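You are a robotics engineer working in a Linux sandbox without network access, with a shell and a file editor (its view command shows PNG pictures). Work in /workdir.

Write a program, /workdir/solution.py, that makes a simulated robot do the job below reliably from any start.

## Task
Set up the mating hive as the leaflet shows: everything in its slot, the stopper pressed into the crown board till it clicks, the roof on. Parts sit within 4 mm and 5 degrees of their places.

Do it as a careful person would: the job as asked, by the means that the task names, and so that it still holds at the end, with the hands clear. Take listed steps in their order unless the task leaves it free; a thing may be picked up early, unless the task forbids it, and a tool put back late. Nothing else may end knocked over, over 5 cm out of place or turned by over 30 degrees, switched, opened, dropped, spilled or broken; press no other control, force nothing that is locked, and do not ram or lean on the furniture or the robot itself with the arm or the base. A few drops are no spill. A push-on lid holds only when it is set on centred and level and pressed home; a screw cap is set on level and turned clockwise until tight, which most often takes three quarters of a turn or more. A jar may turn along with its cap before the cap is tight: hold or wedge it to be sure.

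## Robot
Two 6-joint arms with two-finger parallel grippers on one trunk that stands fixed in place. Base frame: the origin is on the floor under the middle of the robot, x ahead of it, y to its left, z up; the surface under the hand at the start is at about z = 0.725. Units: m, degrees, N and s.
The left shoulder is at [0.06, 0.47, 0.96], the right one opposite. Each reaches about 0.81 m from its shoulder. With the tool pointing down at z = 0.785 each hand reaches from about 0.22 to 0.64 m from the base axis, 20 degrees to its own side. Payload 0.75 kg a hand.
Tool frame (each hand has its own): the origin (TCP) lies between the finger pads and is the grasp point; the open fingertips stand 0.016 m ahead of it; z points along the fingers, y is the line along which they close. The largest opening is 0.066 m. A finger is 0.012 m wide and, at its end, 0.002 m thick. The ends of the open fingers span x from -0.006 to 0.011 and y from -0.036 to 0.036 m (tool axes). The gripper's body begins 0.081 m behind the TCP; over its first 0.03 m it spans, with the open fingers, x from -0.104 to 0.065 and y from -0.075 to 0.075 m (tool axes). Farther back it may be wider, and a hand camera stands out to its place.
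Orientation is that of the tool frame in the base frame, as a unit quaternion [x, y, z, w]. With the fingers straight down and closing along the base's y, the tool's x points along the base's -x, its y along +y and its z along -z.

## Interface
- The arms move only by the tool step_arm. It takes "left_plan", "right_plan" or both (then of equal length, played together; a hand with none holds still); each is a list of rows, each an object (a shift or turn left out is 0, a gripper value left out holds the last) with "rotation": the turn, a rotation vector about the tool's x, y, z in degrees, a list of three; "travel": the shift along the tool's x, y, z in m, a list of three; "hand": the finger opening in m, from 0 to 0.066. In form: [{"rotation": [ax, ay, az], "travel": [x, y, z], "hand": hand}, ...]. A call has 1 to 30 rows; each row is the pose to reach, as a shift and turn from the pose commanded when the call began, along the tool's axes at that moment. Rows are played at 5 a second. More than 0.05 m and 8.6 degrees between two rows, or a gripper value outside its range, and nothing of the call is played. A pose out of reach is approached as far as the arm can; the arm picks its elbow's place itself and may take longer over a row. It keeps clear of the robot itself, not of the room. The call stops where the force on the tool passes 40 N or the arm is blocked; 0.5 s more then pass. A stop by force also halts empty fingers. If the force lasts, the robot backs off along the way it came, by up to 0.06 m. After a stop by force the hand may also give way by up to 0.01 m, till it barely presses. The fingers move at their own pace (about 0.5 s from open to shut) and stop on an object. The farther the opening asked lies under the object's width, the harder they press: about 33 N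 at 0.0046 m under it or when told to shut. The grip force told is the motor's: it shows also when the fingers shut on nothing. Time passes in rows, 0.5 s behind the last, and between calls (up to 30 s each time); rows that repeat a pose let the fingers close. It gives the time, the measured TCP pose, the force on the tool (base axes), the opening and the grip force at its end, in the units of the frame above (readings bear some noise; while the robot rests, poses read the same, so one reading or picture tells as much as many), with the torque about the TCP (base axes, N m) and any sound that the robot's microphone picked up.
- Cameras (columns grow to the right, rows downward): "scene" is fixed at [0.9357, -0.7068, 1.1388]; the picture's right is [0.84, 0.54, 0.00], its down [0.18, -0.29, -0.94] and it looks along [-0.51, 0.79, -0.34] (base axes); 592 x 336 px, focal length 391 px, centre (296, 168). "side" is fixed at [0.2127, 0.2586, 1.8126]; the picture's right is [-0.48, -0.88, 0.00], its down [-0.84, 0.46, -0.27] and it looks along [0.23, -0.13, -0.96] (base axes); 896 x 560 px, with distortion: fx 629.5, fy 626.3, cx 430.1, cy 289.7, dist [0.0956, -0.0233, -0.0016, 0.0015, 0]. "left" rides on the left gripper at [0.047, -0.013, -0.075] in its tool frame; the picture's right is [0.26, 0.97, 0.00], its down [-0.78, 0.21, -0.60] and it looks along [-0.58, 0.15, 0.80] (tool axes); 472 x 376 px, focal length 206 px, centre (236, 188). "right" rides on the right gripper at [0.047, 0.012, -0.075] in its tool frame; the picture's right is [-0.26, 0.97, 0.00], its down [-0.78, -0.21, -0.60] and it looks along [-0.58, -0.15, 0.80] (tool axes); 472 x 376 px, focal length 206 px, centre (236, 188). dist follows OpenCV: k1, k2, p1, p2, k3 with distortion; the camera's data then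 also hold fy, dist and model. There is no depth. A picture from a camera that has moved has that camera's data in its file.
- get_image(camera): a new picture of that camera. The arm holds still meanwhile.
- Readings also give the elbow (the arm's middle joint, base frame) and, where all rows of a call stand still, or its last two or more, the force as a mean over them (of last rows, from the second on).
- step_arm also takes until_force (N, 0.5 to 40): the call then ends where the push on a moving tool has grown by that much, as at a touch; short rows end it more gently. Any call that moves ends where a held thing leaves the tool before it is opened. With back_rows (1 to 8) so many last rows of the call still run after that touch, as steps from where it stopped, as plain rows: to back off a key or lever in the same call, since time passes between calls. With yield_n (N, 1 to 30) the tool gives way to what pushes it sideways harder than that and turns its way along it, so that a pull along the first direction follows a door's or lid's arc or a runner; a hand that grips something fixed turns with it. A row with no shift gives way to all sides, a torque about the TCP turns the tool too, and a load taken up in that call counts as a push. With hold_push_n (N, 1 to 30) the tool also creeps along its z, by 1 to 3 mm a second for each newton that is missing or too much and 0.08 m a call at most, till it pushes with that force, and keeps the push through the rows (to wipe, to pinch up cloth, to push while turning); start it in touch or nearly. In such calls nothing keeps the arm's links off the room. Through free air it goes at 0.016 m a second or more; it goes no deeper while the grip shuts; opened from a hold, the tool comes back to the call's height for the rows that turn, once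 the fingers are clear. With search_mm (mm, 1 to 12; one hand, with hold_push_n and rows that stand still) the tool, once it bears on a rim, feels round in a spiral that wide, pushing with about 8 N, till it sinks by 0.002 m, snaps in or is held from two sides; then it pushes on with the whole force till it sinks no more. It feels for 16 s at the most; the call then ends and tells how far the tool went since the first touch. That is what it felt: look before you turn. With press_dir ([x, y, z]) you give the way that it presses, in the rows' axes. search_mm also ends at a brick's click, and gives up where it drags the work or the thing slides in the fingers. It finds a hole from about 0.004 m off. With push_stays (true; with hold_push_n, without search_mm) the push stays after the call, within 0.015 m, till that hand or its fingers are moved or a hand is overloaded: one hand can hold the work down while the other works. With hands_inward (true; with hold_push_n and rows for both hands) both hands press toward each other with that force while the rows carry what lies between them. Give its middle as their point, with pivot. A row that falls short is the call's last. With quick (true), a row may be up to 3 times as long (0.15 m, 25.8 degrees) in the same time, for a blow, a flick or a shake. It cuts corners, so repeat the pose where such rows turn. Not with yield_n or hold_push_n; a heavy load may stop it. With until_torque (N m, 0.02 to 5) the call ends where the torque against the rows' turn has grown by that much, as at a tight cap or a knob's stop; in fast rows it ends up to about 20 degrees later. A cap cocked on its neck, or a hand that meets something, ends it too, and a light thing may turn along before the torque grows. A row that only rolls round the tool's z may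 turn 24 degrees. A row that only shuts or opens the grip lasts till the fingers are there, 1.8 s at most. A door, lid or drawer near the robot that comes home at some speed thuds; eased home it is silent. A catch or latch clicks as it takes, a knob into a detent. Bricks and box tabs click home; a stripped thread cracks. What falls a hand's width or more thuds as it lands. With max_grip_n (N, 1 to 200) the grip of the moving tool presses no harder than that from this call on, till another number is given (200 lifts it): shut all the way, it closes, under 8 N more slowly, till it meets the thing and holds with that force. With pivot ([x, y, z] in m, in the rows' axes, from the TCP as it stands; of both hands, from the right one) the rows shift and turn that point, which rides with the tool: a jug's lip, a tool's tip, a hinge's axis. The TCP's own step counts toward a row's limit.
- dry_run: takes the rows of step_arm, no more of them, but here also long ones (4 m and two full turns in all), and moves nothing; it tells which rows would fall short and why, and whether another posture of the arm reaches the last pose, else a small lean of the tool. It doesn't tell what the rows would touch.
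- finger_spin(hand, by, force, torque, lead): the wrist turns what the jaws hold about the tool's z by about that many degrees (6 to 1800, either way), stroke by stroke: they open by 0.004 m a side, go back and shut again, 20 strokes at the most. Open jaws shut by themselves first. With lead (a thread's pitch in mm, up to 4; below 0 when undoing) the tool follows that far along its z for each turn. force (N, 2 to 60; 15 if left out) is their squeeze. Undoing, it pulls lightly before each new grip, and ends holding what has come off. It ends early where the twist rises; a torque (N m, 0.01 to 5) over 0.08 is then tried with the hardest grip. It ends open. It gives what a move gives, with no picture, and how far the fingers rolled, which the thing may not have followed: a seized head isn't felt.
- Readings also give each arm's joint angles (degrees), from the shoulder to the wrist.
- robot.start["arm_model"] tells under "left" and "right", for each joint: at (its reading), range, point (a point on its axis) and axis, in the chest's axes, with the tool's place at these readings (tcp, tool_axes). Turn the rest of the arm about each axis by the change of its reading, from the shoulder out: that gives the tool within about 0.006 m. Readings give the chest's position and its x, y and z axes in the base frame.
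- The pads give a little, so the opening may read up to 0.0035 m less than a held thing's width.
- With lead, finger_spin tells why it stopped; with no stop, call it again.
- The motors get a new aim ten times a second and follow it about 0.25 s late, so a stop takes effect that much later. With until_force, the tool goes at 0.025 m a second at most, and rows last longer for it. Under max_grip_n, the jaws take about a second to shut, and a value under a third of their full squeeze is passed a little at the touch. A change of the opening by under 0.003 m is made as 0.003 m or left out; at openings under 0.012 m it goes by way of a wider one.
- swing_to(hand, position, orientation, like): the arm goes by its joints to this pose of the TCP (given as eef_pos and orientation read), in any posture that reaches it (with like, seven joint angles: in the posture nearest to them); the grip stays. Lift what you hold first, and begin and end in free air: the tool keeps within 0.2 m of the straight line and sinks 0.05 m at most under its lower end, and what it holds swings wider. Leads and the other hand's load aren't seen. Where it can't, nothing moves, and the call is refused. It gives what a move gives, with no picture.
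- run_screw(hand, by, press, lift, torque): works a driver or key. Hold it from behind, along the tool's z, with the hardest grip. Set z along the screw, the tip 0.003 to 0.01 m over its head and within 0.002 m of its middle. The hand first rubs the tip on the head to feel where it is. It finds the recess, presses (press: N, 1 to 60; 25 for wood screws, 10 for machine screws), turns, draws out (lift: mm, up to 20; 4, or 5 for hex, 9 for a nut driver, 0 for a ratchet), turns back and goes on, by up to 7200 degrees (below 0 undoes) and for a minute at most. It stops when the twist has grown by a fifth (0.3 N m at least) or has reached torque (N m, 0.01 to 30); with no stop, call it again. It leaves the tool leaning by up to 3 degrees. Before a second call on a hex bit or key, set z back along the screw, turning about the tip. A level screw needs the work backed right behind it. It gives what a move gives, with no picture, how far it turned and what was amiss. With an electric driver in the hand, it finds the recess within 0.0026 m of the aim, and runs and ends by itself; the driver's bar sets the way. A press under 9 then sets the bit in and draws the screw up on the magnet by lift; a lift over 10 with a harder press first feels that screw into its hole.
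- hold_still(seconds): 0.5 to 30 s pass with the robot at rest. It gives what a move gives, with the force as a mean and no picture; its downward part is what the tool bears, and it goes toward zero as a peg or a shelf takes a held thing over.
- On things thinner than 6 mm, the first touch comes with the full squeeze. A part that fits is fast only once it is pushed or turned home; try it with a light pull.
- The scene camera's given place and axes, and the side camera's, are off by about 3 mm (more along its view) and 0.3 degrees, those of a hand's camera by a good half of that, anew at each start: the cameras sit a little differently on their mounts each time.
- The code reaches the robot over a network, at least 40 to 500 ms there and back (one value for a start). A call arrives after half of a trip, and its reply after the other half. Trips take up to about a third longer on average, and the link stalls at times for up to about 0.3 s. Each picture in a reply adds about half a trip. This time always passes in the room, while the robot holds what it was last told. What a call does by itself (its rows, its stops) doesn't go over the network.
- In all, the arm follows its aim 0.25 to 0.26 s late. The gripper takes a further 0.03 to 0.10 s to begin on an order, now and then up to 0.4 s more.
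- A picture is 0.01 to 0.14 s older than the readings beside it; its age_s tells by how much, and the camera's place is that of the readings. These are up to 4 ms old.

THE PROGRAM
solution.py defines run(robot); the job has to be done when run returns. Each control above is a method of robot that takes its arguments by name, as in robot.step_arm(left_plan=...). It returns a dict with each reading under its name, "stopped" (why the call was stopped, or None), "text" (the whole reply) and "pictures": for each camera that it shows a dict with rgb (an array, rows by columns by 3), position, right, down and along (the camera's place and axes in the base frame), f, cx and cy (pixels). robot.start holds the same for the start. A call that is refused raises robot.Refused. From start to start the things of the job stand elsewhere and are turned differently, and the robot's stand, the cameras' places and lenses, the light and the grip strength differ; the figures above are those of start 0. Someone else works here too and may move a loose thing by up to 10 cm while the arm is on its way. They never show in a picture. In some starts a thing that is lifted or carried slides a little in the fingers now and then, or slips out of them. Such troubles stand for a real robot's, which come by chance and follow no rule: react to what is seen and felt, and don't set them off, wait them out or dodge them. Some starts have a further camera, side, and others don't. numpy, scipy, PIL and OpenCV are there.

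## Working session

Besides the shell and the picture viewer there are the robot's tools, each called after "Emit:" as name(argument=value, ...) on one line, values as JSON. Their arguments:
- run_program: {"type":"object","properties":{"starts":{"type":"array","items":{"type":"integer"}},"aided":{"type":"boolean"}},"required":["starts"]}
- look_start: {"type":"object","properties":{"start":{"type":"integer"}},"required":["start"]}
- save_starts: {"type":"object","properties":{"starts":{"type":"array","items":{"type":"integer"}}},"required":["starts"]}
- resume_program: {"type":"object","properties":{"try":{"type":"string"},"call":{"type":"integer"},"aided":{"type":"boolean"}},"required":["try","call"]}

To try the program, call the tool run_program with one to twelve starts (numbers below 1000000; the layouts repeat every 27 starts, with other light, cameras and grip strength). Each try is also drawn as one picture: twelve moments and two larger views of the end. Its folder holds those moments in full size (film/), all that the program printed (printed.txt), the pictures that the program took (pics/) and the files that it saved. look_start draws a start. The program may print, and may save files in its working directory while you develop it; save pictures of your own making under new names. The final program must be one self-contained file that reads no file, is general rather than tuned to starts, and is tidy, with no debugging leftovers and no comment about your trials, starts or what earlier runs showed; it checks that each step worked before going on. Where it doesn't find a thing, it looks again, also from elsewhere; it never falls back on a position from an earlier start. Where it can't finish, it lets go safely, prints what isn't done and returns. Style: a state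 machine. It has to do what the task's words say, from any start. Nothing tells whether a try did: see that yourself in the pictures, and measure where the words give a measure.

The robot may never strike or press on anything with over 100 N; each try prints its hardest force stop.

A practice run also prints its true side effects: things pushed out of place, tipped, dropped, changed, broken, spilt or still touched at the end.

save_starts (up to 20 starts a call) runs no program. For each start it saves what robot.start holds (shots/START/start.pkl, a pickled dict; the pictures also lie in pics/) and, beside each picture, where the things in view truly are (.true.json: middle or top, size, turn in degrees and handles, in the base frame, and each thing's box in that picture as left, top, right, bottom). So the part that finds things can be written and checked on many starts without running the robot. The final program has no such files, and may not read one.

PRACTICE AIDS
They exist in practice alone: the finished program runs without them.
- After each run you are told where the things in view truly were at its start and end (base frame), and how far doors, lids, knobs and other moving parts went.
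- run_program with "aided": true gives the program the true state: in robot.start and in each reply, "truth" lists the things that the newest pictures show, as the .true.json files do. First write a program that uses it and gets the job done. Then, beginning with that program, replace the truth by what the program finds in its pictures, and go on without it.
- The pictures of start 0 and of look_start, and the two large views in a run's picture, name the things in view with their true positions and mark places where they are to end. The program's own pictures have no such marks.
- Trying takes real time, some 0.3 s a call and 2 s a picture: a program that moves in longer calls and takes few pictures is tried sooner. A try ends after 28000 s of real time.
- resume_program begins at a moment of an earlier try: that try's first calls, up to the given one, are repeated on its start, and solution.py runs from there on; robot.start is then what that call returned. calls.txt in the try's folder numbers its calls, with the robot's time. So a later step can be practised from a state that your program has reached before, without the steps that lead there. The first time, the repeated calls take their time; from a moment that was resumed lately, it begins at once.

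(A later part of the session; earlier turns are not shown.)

```bash
cd /workdir/dev; cat src/e_arm.py src/f_parts.py
```

```text
# ------------------------------------------------------------------ the arms

class Trouble(Exception):
    """A step did not work out."""


# Degrees by which each joint rests off its command: by weight (SAG) and, against its last
# motion, by friction (DRAG). Columns: constant, then per metre of lever of elbow, wrist, hand.
SAG = np.array([(0, 0, 0, 0), (0.164, 1.54, -0.06, 1.535), (-0.103, 0, 0.51, 1.2),
                (0, 0, 0, 6.04), (0.047, 0, 0, 1.77), (0, 0, 0, 0)])
DRAG = np.array([(0.15, 0, 0, 0), (0.052, 0.39, 0.06, 1.285), (0.27, 0, 0.07, 0.425),
                 (0.13, 0, 0, 0), (0.153, 0, 0, 0.43), (0.13, 0, 0, 0)])
HAND_MASS = 0.5
WIDE = 0.066
TIP = shift(3.5, 0, 16)
FINGERTIPS = np.array([(0, 0.03, 0.01), (0, -0.03, 0.01), (0, 0, -0.02)])


class Sight(Node):
    """A hand's camera as it stood at given joint readings."""

    def __init__(self, arm):
        self.arm, self.read, self.basis_of, self.cached = arm, arm.read, (None, None), None

    @property
    def world(self):
        arm = self.arm
        if self.basis_of[0] is not arm.error or self.basis_of[1] is not arm.camera.T:
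            self.basis_of = arm.error, arm.camera.T
            self.cached = links(arm.shoulder, self.read + arm.error)[-1] @ arm.camera.T
        return self.cached

    def sway(self, size):
        arm, M = self.arm, np.zeros((6, size))
        M[:, arm.slot] = adjoint(inv(arm.camera.T)) @ jacobian(arm.shoulder, self.read + arm.error)
        M[:, arm.camera.slot] = np.eye(6)
        return M


class Arm(Node):
    """An arm's tool frame. Its uncertain quantities are the errors of the joint readings."""

    def __init__(self, side, robot, belief, call):
        super().__init__(side)
        self.belief, self.call = belief, call
        self.mirror = 1 if side == "left" else -1
        self.signs = np.array([-self.mirror, 1, 1, -self.mirror, 1, -self.mirror])
        self.shoulder = np.array([0.06, 0.47 * self.mirror, 0.96])
        self.home = np.array([-15.0 * self.mirror, -15, 100, 0, 90, 0])
        self.error, self.read, self.way, self.bias = np.zeros(6), None, np.ones(6), np.zeros((2, 6))
        self.load, self.load_grip, self.mass, self.held_width, self.opening = None, None, 0, 0, WIDE
        belief.reset(self, np.diag(np.radians([1.2, 1.2, 1.2, 3, 2.2, 3])))
        self.sense(robot.start)
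        self.aim, self.aim_is_exact = self.T, False
        self.camera = Node(side + " camera", inv(self.T) @ camera_pose(robot.start["pictures"][side]), self)
        belief.reset(self.camera, spread(1.3, 1.3, 2.5, 0.2, 0.2, 0.2))

    @property
    def q(self):
        return self.read + self.error

    def state(self):
        return self.error

    def nudge(self, state, step):
        self.error = state + np.degrees(step)
        self.T = links(self.shoulder, self.q)[-1]

    def basis(self):
        return jacobian(self.shoulder, self.q)

    def sense(self, reply):
        """Takes the readings in; the tool's pose refines the rounded joint angles."""
        q = np.delete(reply[self.name + "_joint angles"], 2) * self.signs
        told = pose(reply[self.name + "_eef_pos"], Rotation.from_quat(reply[self.name + "_orientation"]).as_matrix())
        weight = 1 / np.array([5e-5] * 3 + [6e-4] * 3)
        A = np.vstack([jacobian(self.shoulder, q) * weight[:, None], np.eye(6) / 5e-4])
        off = np.r_[step_between(links(self.shoulder, q)[-1], told) * weight, np.zeros(6)]
        q = q + np.degrees(np.linalg.lstsq(A, off, rcond=None)[0])
        if self.read is not None:
            moved = np.abs(q - self.read)
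            self.belief.loosen(self, np.diag(np.radians(0.013 * np.sqrt(moved + moved.mean()))))
        self.read, self.width = q, reply[self.name + "_width"]
        self.force = np.array(reply[self.name + "_ft_force"])
        self.nudge(self.error, np.zeros(6))

    def hand(self):
        """The boxes of the gripper and of what it holds, in the tool frame."""
        boxes = gripper(self.width)
        return boxes + self.load.shape.solid.moved(self.load.T) if self.load else boxes

    def boxes(self, q=None):
        frames = links(self.shoulder, self.q if q is None else q)
        return gripper(self.width).moved(frames[6]) + FOREARM_BOX.moved(frames[2]) + UPPER_ARM_BOX.moved(frames[1])

    def droop(self, path, ways, push=0):
        """How far the joints will rest off their commands along a path, the fingertips pushing down with so many N."""
        frames = links(self.shoulder, path)
        origins, axes = frames[:, :6, :3, 3], (frames[:, :6, :3, :3] @ JOINT_AXES[:, :, None])[..., 0]

        def lever(frame, point):
            return (np.cross(apply(frames[:, frame], [point]) - origins, (0, 0, -1)) * axes).sum(2)

        hand = lever(6, (0, 0, -0.1)) - push / (9.81 * HAND_MASS) * lever(6, TIP[:3, 3])
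        if self.load:
            hand += self.mass / HAND_MASS * lever(6, apply(self.load.T, self.load.shape.middle))
        levers = np.stack([lever(2, (0, 0, 0)), lever(4, (0, 0, 0)), hand], 2)
        drag = DRAG[:, 0] + np.abs((levers * DRAG[:, 1:]).sum(2))
        return SAG[:, 0] + (levers * SAG[:, 1:]).sum(2) - ways * drag + np.where(ways > 0, *self.bias)

    def follow(self, path, learn=0.0, push=0):
        """Plays joint angles, one set a row, making up for sag and friction."""
        ways, turning = [], self.q
        for q in path:
            onward = (q - turning) * self.way
            self.way = np.where(onward < -0.02, -self.way, self.way)
            turning = np.where((onward > 0) | (onward < -0.02), q, turning)
            ways.append(self.way)
        path, ways = np.vstack([self.q, path, path[-1]]), np.array([ways[0], *ways, ways[-1]])
        reply = self.play(links(self.shoulder, path - self.error - self.droop(path, ways, push))[:, -1])
        miss = np.clip(self.q - path[-1], -1.5, 1.5)
        self.bias += learn * miss * np.minimum(0.5 + np.abs(miss), 1) * np.where([self.way > 0, self.way < 0], 1, 0.5)
        return reply

    def play(self, poses):
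        rows = []
        for A, B in zip([self.aim, *poses], poses):
            step = step_between(A, B)
            n = int(max(np.linalg.norm(step[:3]) / 0.046, np.linalg.norm(step[3:]) / 0.14)) + 1
            rows += [A @ step_pose(step * (k + 1) / n) for k in range(n)]
        for chunk in np.array_split(rows, math.ceil(len(rows) / 28)):
            steps = [step_between(self.aim, T) for T in chunk]
            plan = [{"travel": s[:3].tolist(), "rotation": np.degrees(s[3:]).tolist()} for s in steps]
            reply = self.call("step_arm", **{self.name + "_plan": plan})
            self.aim = chunk[-1]
            if reply["stopped"]:
                self.lose_aim()
                raise Trouble(f"the {self.name} arm was stopped: {reply['stopped']}")
        return reply

    def bear_down(self, T, push):
        """With the tool held up near a pose, makes the fingertips push straight down."""
        q = joints_for(self.shoulder, T[None])
        goal = links(self.shoulder, q - self.error - self.droop(q, 0 * q, push))[0, -1]
        self.play(self.aim @ step_poses(np.outer((0.3, 0.6, 0.85, 1, 1, 1), step_between(self.aim, goal))))

    def lose_aim(self):
        """After a stop the commanded pose can only be guessed."""
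        self.aim_is_exact = False
        self.aim = links(self.shoulder, self.read - self.droop(self.q[None], 0 * self.way[None])[0])[-1]

    def travel(self, chain):
        """Goes by straight lines in joint space through free air."""
        if not self.aim_is_exact:
            q = self.read - self.droop(self.q[None], 0 * self.way[None])[0]
            T = links(self.shoulder, q)[-1]
            self.call("swing_to", hand=self.name, position=T[:3, 3].tolist(),
                      orientation=Rotation.from_matrix(T[:3, :3]).as_quat().tolist(),
                      like=np.insert(q * self.signs, 2, 0).tolist())
            self.aim, self.aim_is_exact = T, True
        path = []
        for a, b in zip(chain, chain[1:]):
            n = int(np.abs((b - a) / (3.5, 3.5, 5, 7, 6, 9)).max()) + 3
            path += list(a + (b - a) * (1 - np.cos(np.linspace(0.6, math.pi, n)))[:, None] / 2)
        self.follow(np.array(path), learn=0.3)

    def glide(self, goal, pace=0.012, learn=0.5, push=0):
        """Moves the tool along a straight line, easing off at the end."""
        step = step_between(self.T, goal)
        n = int(max(np.linalg.norm(step[:3]) / pace, np.linalg.norm(step[3:]) / 0.08) + 2.5)
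        share = 1 - (1 - np.arange(1, n + 1) / n) ** 1.7
        poses = self.T @ step_poses(step * share[:, None])
        if leeway(self.shoulder, poses).min() < min(-2, leeway(self.shoulder, self.T) - 1):
            raise Trouble(f"the {self.name} arm cannot reach there")
        return self.follow(joints_for(self.shoulder, poses), learn, push)

    def miss(self, goal, points=FINGERTIPS):
        """How far the worst of some points on the tool is off its goal; height counts little."""
        return np.linalg.norm((apply(self.T, points) - apply(goal, points)) * (1, 1, 0.35), axis=1).max()

    def settle(self, goal, within=0.8 * MM, points=FINGERTIPS):
        for _ in range(4):
            if self.miss(goal, points) > within:
                self.glide(goal)

    def grip(self, opening):
        if abs(opening - self.opening) > MM:
            self.opening = opening
            self.call("step_arm", **{self.name + "_plan": [{"hand": float(opening)}] * 3})

    def open(self):
        self.grip(WIDE)

    def hold(self, thing, grip):
        self.load, self.load_grip, self.mass, self.held_width = thing, grip, thing.mass, self.width

    def has_lost_load(self):
        return self.load is not None and self.width < 0.4 * self.held_width

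    def picture(self, other):
        picture = Picture(self.call("get_image", camera=self.name)["pictures"][self.name], Sight(self))
        picture.cover(apply(self.T, finger_hulls(self.width)), 3)
        picture.cover(apply(other.T, finger_hulls(other.width)), 3)
        picture.cover(other.boxes().corners()[-6:], 2)
        return picture


# ------------------------------------------------------------------ grips and places

Grip = namedtuple("Grip", "T width opening cost final")
RELEASE = 5 * MM
PAD = shift(3, 0, 6)
BACK_OFF = 40
HALF_TURN = (EYE, rz(180))
SEEN = 0.24


def pinches(point, across, width, slack, tilts=range(-60, 61, 10), cost=0.0, final=True, toward=(0, 0, -1)):
    """Grips that pinch a point (mm) across a direction, each tilted about that direction."""
    return [Grip(pose(np.array(point) * MM, np.c_[np.cross(y, toward), y, toward]) @ ry(tilt) @ inv(PAD),
                 width * MM, (width + slack) * MM, cost + (tilt / 45) ** 2, final)
            for y in (unit(across), -unit(across)) for tilt in tilts]


def grip_gaps(grips, at, room, leaving=False, far=0.008):
    """The least gap to the room of the gripper on its way into, or out of, each grip of a thing at a pose."""
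    poses = np.array([g.T for g in grips])
    openings = np.array([g.width + RELEASE - 2 * MM if leaving else g.opening for g in grips])
    way = np.array([shift(z=-back) for back in (0, BACK_OFF / 2, BACK_OFF)])
    gaps = np.zeros(len(grips))
    for opening in set(openings):
        same = openings == opening
        gaps[same] = gripper(opening).gaps(at @ poses[same, None] @ way, room, far).reshape(-1, len(way)).min(1)
    return gaps


class Thing(Node):
    """A thing on the table. turns: poses of it with much the same outline. rests: the ways it lies.
    tumbles: it may also lie anyhow. known: its pose holds now. seen: its pose tells where to look."""

    def __init__(self, name, shape, turns=(EYE,), rests=(EYE,), grips=(), mass=0.0, tumbles=False):
        super().__init__(name)
        self.shape, self.turns, self.rests, self.mass, self.tumbles = shape, turns, rests, mass, tumbles
        self.known = self.seen = False
        self.grips = [g for g, gap in zip(grips, grip_gaps(grips, EYE, shape.solid)) if gap > 0.2 * MM] if grips else []

    def boxes(self):
        return self.shape.solid.moved(self.world)

    def centre(self):
        return apply(self.world, self.shape.middle)

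    def doubt(self, size=1.0):
        """How the thing may have moved: in the fingers, in its slot, or about on the table."""
        if isinstance(self.parent, Arm):
            return self.at_pads(spread(1.5, 0.1, 1.5, 0.1, 2.5, 0.1)) * size
        about = adjoint(pose(self.shape.middle, self.T[:3, :3].T))
        if self.parent is not None:
            return about @ spread(1, 1, 0.6, 0.5, 0.5, 0.6) * size
        return about @ (spread(2, 2, 0, 0, 0, 1.5) if self.lies_flat() else spread(1.5, 1.5, 1, 1.2, 1.2, 1.5)) * size

    def least_share(self):
        """The share of its edges that has to show. Cork hardly stands out against the crown board."""
        if self.parent is None:
            return SEEN
        return 0 if self.shape is STOPPER else SEEN / 2 if isinstance(self.parent, Arm) else SEEN

    def at_pads(self, doubt):
        return adjoint(inv(self.T) @ PAD) @ doubt

    def lies_flat(self):
        level = any(self.T[2, :3] @ rest[2, :3] > 0.9999 for rest in self.rests)
        return level and self.shape is not SLIDE and abs(apply(self.T, self.shape.hull)[:, 2].min() - TABLE) < 0.3 * MM


class Part(Thing):
    """A thing that goes into the hive. goals: its right poses there. stops: where it is lined up
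    on its way in, as shifts from the goal along the hive's axes. stands: it may be laid on the table."""

    def __init__(self, name, shape, place, alike, stops, stands=True, **more):
        super().__init__(name, shape, **more)
        self.stands = stands
        self.goals = [shift(*place) @ T for T in alike]
        self.stops = [shift(*stop) for stop in stops]
        self.placed = False
        showing = apply(self.goals[0], shape.hull)[:, 2] > 0.095
        self.marks = shape.hull[showing] if showing.any() else shape.hull

    def off(self, T, goal):
        """How far the corners that show in the hive are from their places."""
        if self.shape is STOPPER:
            return apply(T, self.shape.middle[None]) - apply(goal, self.shape.middle[None])
        return apply(T, self.marks) - apply(goal, self.marks)


def above(*heights):
    return [(0, 0, h) for h in heights]


X, Y, Z = np.eye(3)


def make_slide():
    middle = shift(0, 1.7, 28)
    turns = [middle @ ry(a) @ rz(b) @ inv(middle) for a in (0, 90, 180, 270) for b in (0, 180)]
    grips = pinches((0, -11, 48), X, 16, 11, range(-30, 31, 10), toward=unit((0, 1, -1)))
    for height, skew, roll in product((18, 28, 38, 48), (0, -11, 11, -22, 22), (0, -12, 12)):
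        R = (ry(skew) @ rz(roll))[:3, :3]
        cost = ((height - 33) / 15) ** 2 + (skew / 12) ** 2 + (roll / 9) ** 2
        width = (50 + 0.2 * abs(skew)) / R[0, 0]
        grips += pinches((0, 2.5, height), R @ X, width, 66 - width, range(-84, 85, 12), cost, False, toward=R @ -Y)
    for (y, z, length, lean), x in product(((1.7, 28, 56, 0), (-2.1, 30.6, 60, 26)), (0, -5, 5, -14, 14)):
        R = rx(lean)[:3, :3]
        grips += pinches((x, y, z), R @ Z, length, 66 - length, range(-56, 57, 8), 3 + lean / 10 + abs(x) / 10, False, toward=R @ -Y)
    return Part("entrance slide", SLIDE, (PORCH, -70.4, 12), [EYE],
                [(0, -25, 60), (0, -4, 37), *above(35, 28.5, 0)],
                turns=turns, rests=(rx(64), rx(-90)), grips=grips, mass=0.015, tumbles=True)


def rim_pinches(thickness, slack, side):
    """Grips on an upright plate: at its top to seat it, and at its sides to pass it on."""
    grips = [g for y in (-20, 0, 20) for g in pinches((0, y, 85), X, thickness, slack, cost=abs(y) / 30)]
    for sign, z in product((-1, 1), (60, 82)):
        grips += pinches((0, sign * side, z), X, thickness, slack, range(-45, 46, 15), 1, False, toward=unit((0, -sign, -1)))
    return grips


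def make_parts():
    """The parts in the leaflet's order."""
    excluder = Part("queen excluder", EXCLUDER, (46, 0, 12), HALF_TURN, above(125, 109, 102.5, 96.5, 0), stands=False,
                    grips=rim_pinches(4, 18, 47), mass=0.03, rests=(ry(90),))
    feeder = Part("fondant feeder", FEEDER, (79.5, 0, 12), HALF_TURN, above(125, 109, 102.5, 96.5, 91, 84.5, 0), mass=0.15,
                  grips=pinches((0, 0, 85), Y, 8, 24) + pinches((0, 0, 90), Y, 8, 24, cost=0.5))
    bar = rim_pinches(18, 14, 44)
    frames = [Part(f"comb frame {k + 1}", FRAME, (x, 0, 23), HALF_TURN, above(112, 19, 12.5, 6.5, 0), stands=False, grips=bar, mass=0.04)
              for k, x in enumerate(np.take(FRAME_SLOTS, (2, 3, 1, 0)))]
    handles = [g for x in (-1, 1) for g in pinches((51 * x, 0, 18), Y, 17, 20) + pinches((67.5 * x, 0, 18), X, 55, 11, cost=1)]
    crown = Part("crown board", CROWN, (0, 0, 112), HALF_TURN, above(35, 9, 0), grips=handles, mass=0.09)
    around = [rz(a) for a in range(0, 360, 30)]
    stopper = Part("stopper", STOPPER, (0, 0, 112), around, above(35, 10, 2), mass=0.005,
                   grips=[g for T in around[:6] for g in pinches((0, 0, 19), T[:3, 0], 26, 20, range(-45, 46, 15))])
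    roof = Part("hive roof", ROOF, (0, 0, 104), HALF_TURN, above(51, 19, 0), grips=pinches((0, 0, 58), Y, 20, 20), mass=0.2)
    return [make_slide(), excluder, feeder, *frames, crown, stopper, roof]


def make_hive():
    places = [((x, y, 80), Y) for x in (0, -80, 80) for y in (-59, 59)] + [((x, 0, 80), X) for x in (-112, 112)]
    walls = [g for p, across in places for g in pinches(p, across, 14, 20, range(-45, 46, 15), abs(p[0]) / 80, False)]
    return Thing("mating hive", HIVE, HALF_TURN, grips=walls, mass=0.25)
```

```bash
cd /workdir/dev; cat src/a_geometry.py src/b_things.py
```

```text
"""Sets up the mating hive as its leaflet shows.

The hand cameras find every thing by fitting the edges of its known shape. A Kalman filter
holds the poses of the things together with the errors of the arms' joint readings. A state
machine stands the hive within reach, then picks, seats and checks each part in its turn.
"""
import math
from collections import Counter, namedtuple
from itertools import product

import cv2
import numpy as np
from scipy.sparse.csgraph import dijkstra
from scipy.spatial.transform import Rotation

MM = 0.001
TABLE = 0.725
EYE = np.eye(4)


# ------------------------------------------------------------------ geometry

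def unit(v):
    v = np.asarray(v, float)
    return v / (np.linalg.norm(v, axis=-1, keepdims=True) + 1e-12)


def pose(p=(0, 0, 0), R=None):
    T = np.eye(4)
    T[:3, 3] = p
    if R is not None:
        T[:3, :3] = R
    return T


def shift(x=0, y=0, z=0):
    """A translation given in mm."""
    return pose((x * MM, y * MM, z * MM))


def turn(axis, degrees):
    return pose(R=cv2.Rodrigues(unit(axis) * math.radians(degrees))[0])


def rx(degrees):
    return turn((1, 0, 0), degrees)


def ry(degrees):
    return turn((0, 1, 0), degrees)


def rz(degrees):
    return turn((0, 0, 1), degrees)


def inv(T):
    out = np.zeros_like(T)
    out[..., :3, :3] = np.swapaxes(T[..., :3, :3], -1, -2)
    out[..., :3, 3:] = -out[..., :3, :3] @ T[..., :3, 3:]
    out[..., 3, 3] = 1
    return out


def apply(T, points):
    return np.asarray(points) @ np.swapaxes(T[..., :3, :3], -1, -2) + (T[:3, 3] if T.ndim == 2 else T[..., None, :3, 3])


def step_pose(step):
    """The pose for a step: a shift in m, then a rotation vector in radians."""
    return pose(step[:3], cv2.Rodrigues(np.array(step[3:], float))[0])


def step_poses(steps):
    """step_pose for many steps at once."""
    out = np.tile(EYE, (len(steps), 1, 1))
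    out[:, :3, :3], out[:, :3, 3] = Rotation.from_rotvec(steps[:, 3:]).as_matrix(), steps[:, :3]
    return out


def step_between(A, B):
    D = inv(A) @ B
    return np.r_[D[:3, 3], cv2.Rodrigues(D[:3, :3])[0].ravel()]


def angle_between(A, B):
    return math.degrees(np.linalg.norm(step_between(A, B)[3:]))


def adjoint(T):
    """Carries a small step from the axes of T to those that T is given in."""
    R = T[:3, :3]
    return np.block([[R, np.cross(T[:3, 3], R.T).T], [np.zeros((3, 3)), R]])


def spread(x, y, z, about_x, about_y, about_z):
    """Standard deviations of a pose, from mm and degrees."""
    return np.diag([x * MM, y * MM, z * MM, *np.radians([about_x, about_y, about_z])])


def camera_pose(picture):
    u, _, v = np.linalg.svd(np.array([picture["right"], picture["down"], picture["along"]], float).T)
    return pose(picture["position"], u @ v)


CORNERS = np.array([(x, y, z) for x in (-1, 1) for y in (-1, 1) for z in (-1, 1)], float)


class Boxes:
    """Oriented boxes: a pose and three half sizes each."""

    def __init__(self, poses, halves):
        self.poses, self.halves = np.reshape(poses, (-1, 4, 4)), np.reshape(halves, (-1, 3))

    @classmethod
    def of(cls, spans):
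        """From rows (x0, x1, y0, y1, z0, z1) in mm."""
        spans = np.array([s[:6] for s in spans], float).reshape(-1, 3, 2) * MM
        return cls([pose(c) for c in spans.mean(2)], np.ptp(spans, axis=2) / 2)

    def __add__(self, other):
        return Boxes(np.vstack([self.poses, other.poses]), np.vstack([self.halves, other.halves]))

    def moved(self, T):
        return Boxes(T @ self.poses, self.halves)

    def corners(self):
        return apply(self.poses, CORNERS * self.halves[:, None])

    def gaps(self, poses, others, far=0.04):
        """The least gap to the others, up to far, with these boxes at each of the poses."""
        placed = np.reshape(poses, (-1, 1, 4, 4)) @ self.poses
        out = np.full(len(placed), far)
        back = inv(others.poses)
        radius = np.linalg.norm(self.halves, axis=1)
        for first in range(0, len(placed), 100):
            mine = placed[first:first + 100]
            local = np.abs(apply(back, mine[..., :3, 3].reshape(-1, 3))) - others.halves[:, None]
            near = np.linalg.norm(np.maximum(local, 0), axis=2).reshape(len(back), len(mine), -1) < radius + far
            b, n, a = np.nonzero(near)
            np.minimum.at(out, n + first, separation(back[b] @ mine[n, a], others.halves[b], self.halves[a]))
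        return out

    def hide(self, origins, targets):
        """Whether a box lies between each origin and its target."""
        back = inv(self.poses)
        a, b = apply(back, origins), apply(back, targets)
        d = np.where(np.abs(b - a) < 1e-9, 1e-9, b - a)
        one, two = (-self.halves[:, None] - a) / d, (self.halves[:, None] - a) / d
        enter, leave = np.minimum(one, two).max(2), np.maximum(one, two).min(2)
        return ((enter < leave) & (leave > 0) & (enter < 0.98)).any(0)


def separation(T, a, b):
    """Separating axis gaps between boxes a at the origin and boxes b at the poses T."""
    R, t = T[:, :3, :3], T[:, :3, 3]
    A = np.abs(R)
    best = np.maximum((np.abs(t) - a - (A * b[:, None]).sum(2)).max(1),
                      (np.abs((R * t[:, :, None]).sum(1)) - b - (A * a[:, :, None]).sum(1)).max(1))
    for i in range(3):
        j, k = (i + 1) % 3, (i + 2) % 3
        apart = np.abs(t[:, k, None] * R[:, j] - t[:, j, None] * R[:, k])
        reach = (a[:, j, None] * A[:, k] + a[:, k, None] * A[:, j]
                 + np.roll(b, -1, 1) * np.roll(A[:, i], -2, 1) + np.roll(b, -2, 1) * np.roll(A[:, i], -1, 1))
        length = np.sqrt(np.maximum(1 - R[:, i] ** 2, 1e-9))
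        best = np.maximum(best, np.where(length > 0.05, (apart - reach) / length, -1).max(1))
    return best


# ------------------------------------------------------------------ the robot's build

UPPER_ARM = np.array([0.06, 0, 0.3])
FOREARM, WRIST_TO_TOOL = 0.3, 0.1997
JOINT_AXES = np.eye(3)[[2, 1, 1, 2, 1, 2]]
JOINT_OFFSETS = np.array([(0, 0, 0), (0, 0, 0), UPPER_ARM, (0, 0, FOREARM), (0, 0, 0), (0, 0, 0)])
JOINT_LOW = np.array([-120, -85, 20, -125, 8, -174])
JOINT_HIGH = np.array([120, 71.5, 160, 125, 125, 174])
LEEWAY_SCALE = np.array([1, 3, 1, 1, 1.5, 1.5])
DOWN = ry(180)

# Cross sections of a finger in mm: tool z, x from and to, inner and outer face.
FINGER = np.array([(16, -1, 8, 0, 2.5), (-5, -8, 13, 0.5, 9), (-30, -19, 20, 2, 17),
                   (-45, -25, 26, 3, 26), (-55, -25, 26, 3.5, 27), (-81, -22, 18, 4, 26)])
PALM = Boxes.of([(-28, 28, -75, 75, -112, -81), (0, 65, -28, 28, -112, -72),
                 (-104, 0, -32, 32, -150, -81), (-45, 45, -40, 40, -200, -112)])
FOREARM_BOX = Boxes.of([(-40, 40, -45, 45, -40, 320)])
UPPER_ARM_BOX = Boxes.of([(-40, 80, -55, 55, 0, 330)])
TRUNK = Boxes.of([(-150, 176, -650, 650, 700, 842), (-30, 150, -560, -380, 842, 890), (-30, 150, 380, 560, 842, 890)])
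TABLE_TOP = Boxes.of([(0, 1500, -1000, 1000, 600, TABLE / MM)])


def links(shoulder, q):
    """The frames of the six joints and of the tool, for one set of joint angles (degrees) or many."""
    q = np.radians(q)
    frames, T = [], pose(shoulder)
    for k, (offset, axis) in enumerate(zip(JOINT_OFFSETS, JOINT_AXES)):
        a, b = (0, 1) if axis[2] else (2, 0)
        joint = np.zeros((*q.shape[:-1], 4, 4)) + pose(offset)
        joint[..., a, a] = joint[..., b, b] = np.cos(q[..., k])
        joint[..., b, a], joint[..., a, b] = np.sin(q[..., k]), -np.sin(q[..., k])
        T = T @ joint
        frames.append(T)
    return np.stack(frames + [T @ pose((0, 0, WRIST_TO_TOOL))], -3)


def jacobian(shoulder, q):
    """The step of the tool for a radian at each joint."""
    frames = inv(links(shoulder, q)[-1]) @ links(shoulder, q)[:-1]
    axes = (frames[:, :3, :3] @ JOINT_AXES[:, :, None])[:, :, 0]
    return np.c_[np.cross(frames[:, :3, 3], axes), axes].T


def joints_for(shoulder, T):
    """Joint angles with the elbow up and the wrist bent down, for one tool pose or many."""
    R = T[..., :3, :3]
    w = T[..., :3, 3] - R[..., 2] * WRIST_TO_TOOL - shoulder
    upper, far = np.linalg.norm(UPPER_ARM), np.linalg.norm(w, axis=-1)
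    lean = np.arctan2(np.hypot(w[..., 0], w[..., 1]), w[..., 2])
    waist = np.arctan2(w[..., 1], w[..., 0])
    split = (upper ** 2 - FOREARM ** 2) / far
    lift = lean - np.arccos(np.clip((far + split) / (2 * upper), -1, 1)) - math.atan2(UPPER_ARM[0], UPPER_ARM[2])
    pitch = lean + np.arccos(np.clip((far - split) / (2 * FOREARM), -1, 1))
    c, s, cp, sp = (f(a)[..., None] for a in (waist, pitch) for f in (np.cos, np.sin))
    ahead, y = c * R[..., 0, :] + s * R[..., 1, :], c * R[..., 1, :] - s * R[..., 0, :]
    x, z = cp * ahead - sp * R[..., 2, :], sp * ahead + cp * R[..., 2, :]
    return np.degrees(np.stack([waist, lift, pitch - lift, np.arctan2(y[..., 2], x[..., 2]),
                                np.arccos(np.clip(z[..., 2], -1, 1)), np.arctan2(z[..., 1], -z[..., 0])], -1))


def leeway(shoulder, T):
    """Roughly the degrees left to the nearest joint limit; below zero where the pose is out of reach."""
    q = joints_for(shoulder, T)
    far = np.linalg.norm(T[..., :3, 3] - T[..., :3, 2] * WRIST_TO_TOOL - shoulder, axis=-1)
    beyond = np.maximum(far - np.linalg.norm(UPPER_ARM) - FOREARM, 0) / MM
    return (np.minimum(q - JOINT_LOW, JOINT_HIGH - q) * LEEWAY_SCALE).min(-1) - beyond


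def finger_section(z):
    return [np.interp(-z, -FINGER[:, 0], FINGER[:, k]) for k in range(1, 5)]


def gripper(opening):
    """The boxes of a gripper in its tool frame."""
    cuts, spans = (16, 12, 7, 1, -6, -17, -32, -81), []
    for ahead, behind in zip(cuts, cuts[1:]):
        x0, x1, _, outer = finger_section(max(behind + 1, -55))
        inner = finger_section(ahead)[2]
        spans += [(x0, x1, s * (opening / 2 / MM + inner), s * (opening / 2 / MM + outer), behind, ahead) for s in (1, -1)]
    return Boxes.of(spans) + PALM


def finger_hulls(opening):
    """Convex pieces of both fingers in the tool frame, eight corners each."""
    rings = np.array([[[(x, s * (opening / 2 / MM + y), z) for x in (x0, x1) for y in (y0, y1)]
                       for z, x0, x1, y0, y1 in FINGER] for s in (1, -1)]) * MM
    return np.concatenate([rings[:, :-1], rings[:, 1:]], 2).reshape(-1, 8, 3)


# ------------------------------------------------------------------ the things

# Brightness, redness and blueness (see features) of each material beyond those of the table,
# on faces that look up and on faces that look sideways.
COLOURS = {
    "table": ((0, 0, 0), (0, 0, 0)),
    "yellow": ((0.58, 0.12, -0.7), (0.3, 0.28, -1.05)),
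    "pine": ((0.37, 0.19, -0.35), (0.25, 0.28, -0.5)),
    "ply": ((0.47, 0.28, -0.48), (0.1, 0.38, -0.6)),
    "beech": ((0.33, 0.3, -0.44), (0, 0.36, -0.55)),
    "walnut": ((0, 0.29, -0.37), (-0.2, 0.39, -0.57)),
    "cream": ((0.55, 0.11, -0.25), (0.28, 0.23, -0.42)),
    "comb": ((0.1, 0.45, -0.87), (0.02, 0.45, -0.87)),
    "cork": ((0.44, 0.28, -0.47), (0.05, 0.34, -0.53)),
    "white": ((0.63, 0.04, -0.03), (0.36, 0.08, -0.14)),
    "paper": ((0.65, 0.04, -0.04), (0.6, 0.04, -0.04)),
    "fondant": ((0.35, 0.07, -0.24), (0.35, 0.07, -0.24)),
    "green": ((0.15, -0.45, -0.22), (-0.18, -0.35, -0.3)),
    "red": ((0.25, 1.16, -0.56), (0.05, 1.23, -0.63)),
    "teal": ((0.06, -0.43, 0.18), (-0.21, -0.36, 0.11)),
    "dark": ((-0.32, 0.13, -0.17), (-0.36, 0.16, -0.24)),
    "hole": ((-0.09, 0.09, -0.11), (-0.09, 0.09, -0.11)),
}
TABLE_LOOK = np.array([2.72, -0.04, 0.03])
LOOKS = TABLE_LOOK + np.array(list(COLOURS.values()))
GLARING = TABLE_LOOK[0] + 0.22
MATERIAL = {name: i for i, name in enumerate(COLOURS)}
HUE_DOUBT = np.array([{"table": 0.5, "dark": 0.9, "hole": 0.8}.get(name, 0.15) for name in COLOURS])


def outermost(points):
    """The few points that span most of the convex hull."""
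    ways = np.vstack([CORNERS * weights for weights in ((1, 1, 1), (4, 1, 1), (1, 4, 1), (1, 1, 4))])
    return points[np.unique((points @ ways.T).argmax(0))]


class Shape:
    """A solid of boxes (x0, x1, y0, y1, z0, z1, material) and upright cones
    (r0, r1, z0, z1, material), given in mm, with points along its edges."""
    STEP = 2.5 * MM

    def __init__(self, boxes, cones=(), solid=None):
        spans = np.array([b[:6] for b in boxes], float).reshape(-1, 3, 2) * MM
        self.lo, self.hi = spans.min(2), spans.max(2)
        self.material = np.array([MATERIAL[b[6]] for b in boxes], int)
        self.cones = [(*np.array(c[:4]) * MM, MATERIAL[c[4]]) for c in cones]
        self.solid = Boxes.of(solid or boxes)
        points, ways = (np.vstack(x) for x in zip(*self.edges()))
        first = np.sort(np.unique(points.round(4), axis=0, return_index=True)[1])
        self.points, self.ways = points[first], ways[first]
        self.low, self.high = self.points.min(0), self.points.max(0)
        self.middle = (self.low + self.high) / 2
        self.materials = {*self.material, *(c[4] for c in self.cones)} - {MATERIAL["dark"], MATERIAL["hole"]}
        self.hull = outermost(self.points if cones and not boxes else self.solid.corners().reshape(-1, 3))

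    def edges(self):
        axes = np.eye(3)
        for lo, hi in zip(self.lo, self.hi):
            for a in range(3):
                n = int((hi[a] - lo[a]) / self.STEP + 0.5)
                u, v = axes[(a + 1) % 3], axes[(a + 2) % 3]
                for corner in (0 * u, u, v, u + v):
                    p = lo + (hi - lo) * (corner + np.outer((np.arange(n) + 0.5) / max(n, 1), axes[a]))
                    around = np.sort([self.filling(p + 2e-5 * w) for w in (u + v, u - v, v - u, -u - v)], 0)
                    count = (around > 0).sum(0)
                    keep = (count % 2 == 1) | ((count == 2) & (around[2] != around[3]))
                    yield p[keep], np.tile(axes[a], (keep.sum(), 1))
        out = np.array([rz(a)[:3, 0] for a in range(0, 360, 5)])
        for r0, r1, z0, z1, _ in self.cones:
            foot, top = r0 * out + z0 * axes[2], r1 * out + z1 * axes[2]
            for rim in (foot, top):
                yield rim[::2], np.cross(axes[2], out[::2])
            for z in np.arange(z0 + self.STEP, z1, self.STEP):
                yield foot + (top - foot) * (z - z0) / (z1 - z0), unit(top - foot)

    def filling(self, p):
        inside = np.all((p[:, None] > self.lo) & (p[:, None] < self.hi), 2)
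        return (inside * self.material).max(1, initial=0)

    def cast(self, o, d):
        """Which of the unit rays d from o hit, and distance, material and normal for these."""
        r = 1 / np.where(np.abs(d) < 1e-9, 1e-9, d)
        a, b = (self.low - MM - o) * r, (self.high + MM - o) * r
        near = np.flatnonzero(np.maximum(np.minimum(a, b).max(1), 0) < np.maximum(a, b).min(1))
        d, r = d[near], r[near].astype(np.float32)
        far, material, normal = np.full(len(d), np.inf), np.zeros(len(d), int), np.zeros((len(d), 3))
        if len(self.lo) and len(d):
            lo, hi = (self.lo - o).astype(np.float32), (self.hi - o).astype(np.float32)
            ends = [(lo[:, k] * r[:, k, None], hi[:, k] * r[:, k, None]) for k in range(3)]
            enter = [np.minimum(*e) for e in ends]
            first = np.maximum(np.maximum(enter[0], enter[1]), enter[2])
            last = np.minimum(np.minimum(np.maximum(*ends[0]), np.maximum(*ends[1])), np.maximum(*ends[2]))
            first = np.where((first < last) & (first > 0), first, np.inf)
            box, rows = first.argmin(1), np.arange(len(d))
            axis = np.argmax([e[rows, box] for e in enter], 0)
            far[:], material[:] = first[rows, box], self.material[box]
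            normal[rows, axis] = -np.sign(d[rows, axis])
        for r0, r1, z0, z1, stuff in self.cones if len(d) else ():
            slope = (r1 - r0) / (z1 - z0)
            radius = r0 + slope * (o[2] - z0)
            A = d[:, 0] ** 2 + d[:, 1] ** 2 - (slope * d[:, 2]) ** 2
            B = d[:, :2] @ o[:2] - radius * slope * d[:, 2]
            root = B * B - A * (o[:2] @ o[:2] - radius ** 2)
            wall = (-B - np.sqrt(np.maximum(root, 0))) / np.where(np.abs(A) < 1e-9, 1e-9, A)
            p = o + d * wall[:, None]
            hits = [(wall, (root > 0) & (p[:, 2] > z0) & (p[:, 2] < z1), unit(p * [1, 1, 0]))]
            for rim, z, sign in ((r0, z0, -1), (r1, z1, 1)):
                cap = (z - o[2]) * r[:, 2]
                inside = np.linalg.norm(o[:2] + d[:, :2] * cap[:, None], axis=1) < rim
                hits.append((cap, inside, np.tile([0, 0, sign], (len(d), 1))))
            for distance, hit, n in hits:
                hit = hit & (distance > 0) & (distance < far)
                far[hit], material[hit], normal[hit] = distance[hit], stuff, n[hit]
        return near, far, material, normal


def both(box, axis):
    """A box and its mirror image along the axis."""
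    return [box, tuple(-v if i // 2 == axis else v for i, v in enumerate(box))]


FRAME_SLOTS = (-85, -50, -15, 20)
RACK_SLOTS = (-84, -40, 4, 48)
RACK_END_SLOT = 90
PORCH = -40


def hive_shape():
    walls = both((-119, 119, 60, 66, 0, 118, "yellow"), 1) + both((113, 119, -60, 60, 0, 118, "yellow"), 0)
    liner = both((105, 113, -60, 60, 0, 112, "pine"), 0) + [(-105, 105, -52, 52, 0, 12, "pine")]
    for box in ((-105, 43, 52, 60, 0, 102), (49, 105, 52, 60, 0, 112), (49, 54, 47, 52, 0, 100)):
        liner += both((*box, "pine"), 1)
    ends = [-105] + [x + side for x in FRAME_SLOTS for side in (-10, 10)] + [43]
    for x0, x1 in zip(ends[::2], ends[1::2]):
        liner += both((x0, x1, 52, 60, 102, 112, "pine"), 1)
    porch = (both((26, 32, -71.4, -66, 12, 44, "pine"), 0) + both((19, 32, -75.3, -71.4, 12, 44, "pine"), 0)
             + [(-36, 36, -88, -66, 4, 12, "pine"), (-16, 16, -66.1, -66, 14, 25.5, "dark")])
    return Shape(walls + liner + [(x0 + PORCH, x1 + PORCH, *rest) for x0, x1, *rest in porch])


def rack_shape():
    rails = [(x + side * 10.2, x + side * 15.4) for x in RACK_SLOTS for side in (1, -1)]
    rails += [(RACK_END_SLOT + side * 3, RACK_END_SLOT + side * 8.6) for side in (1, -1)]
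    return Shape([(-107, 107, -60, 60, 0, 12, "walnut")] + [(*x, -57, 57, 12, 26, "walnut") for x in rails])


def slide_shape():
    body = [(-25, 25, 0, 3.4, 0, 56, "red"), (-8, 8, -18, 0, 39, 56, "red")]
    return Shape(body + [(k * 4.5 - 1, k * 4.5 + 1, -0.05, 3.45, 3.5, 16, "dark") for k in range(-3, 4)], solid=body)


HIVE, RACK, SLIDE = hive_shape(), rack_shape(), slide_shape()
EXCLUDER = Shape([(-2, 2, -59, 59, 0, 98, "green")])
FEEDER = Shape(both((21.5, 24.5, -51, 51, 0, 97, "white"), 0) + both((-21.5, 21.5, 48, 51, 0, 97, "white"), 1)
               + [(-21.5, 21.5, -4, 4, 62, 97, "white"), (-21.5, 21.5, -48, 48, 3, 62, "fondant"),
                  (-21.5, 21.5, -48, 48, 0, 3, "white")])
FRAME = Shape([(-9, 9, -59, 59, 79, 88, "cream"), (-8.9, 8.9, -41, 41, 6, 79, "comb"), (-9, 9, -41, 41, 0, 6, "cream")]
              + both((-9, 9, 41, 47, 0, 79, "cream"), 1), solid=[(-9, 9, -59, 59, 79, 88), (-9, 9, -47, 47, 0, 79)])
CROWN = Shape([(-112, 112, -59, 59, 0, 6, "ply")] + both((40, 95, -8.6, 8.6, 6, 23, "beech"), 0), [(12, 12, 6, 6.05, "hole")])
STOPPER = Shape([], [(11.5, 13.3, 0, 22, "cork")], solid=[(-12, 12, -12, 12, 0, 22)])
ROOF = Shape([(-126.3, 126.3, -73.3, 73.3, 0, 45.6, "teal"), (-44.5, 44.5, -9.7, 9.7, 45.6, 65.2, "beech")])
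HOLDER = Shape([(-32.5, 32.5, -40, 40, 0, 11.5, "beech")] + both((2.7, 8.4, -37, 37, 11.5, 32, "beech"), 0))
LEAFLET = Shape([(-210, 210, 0, 3, 0, 297, "paper")])
```

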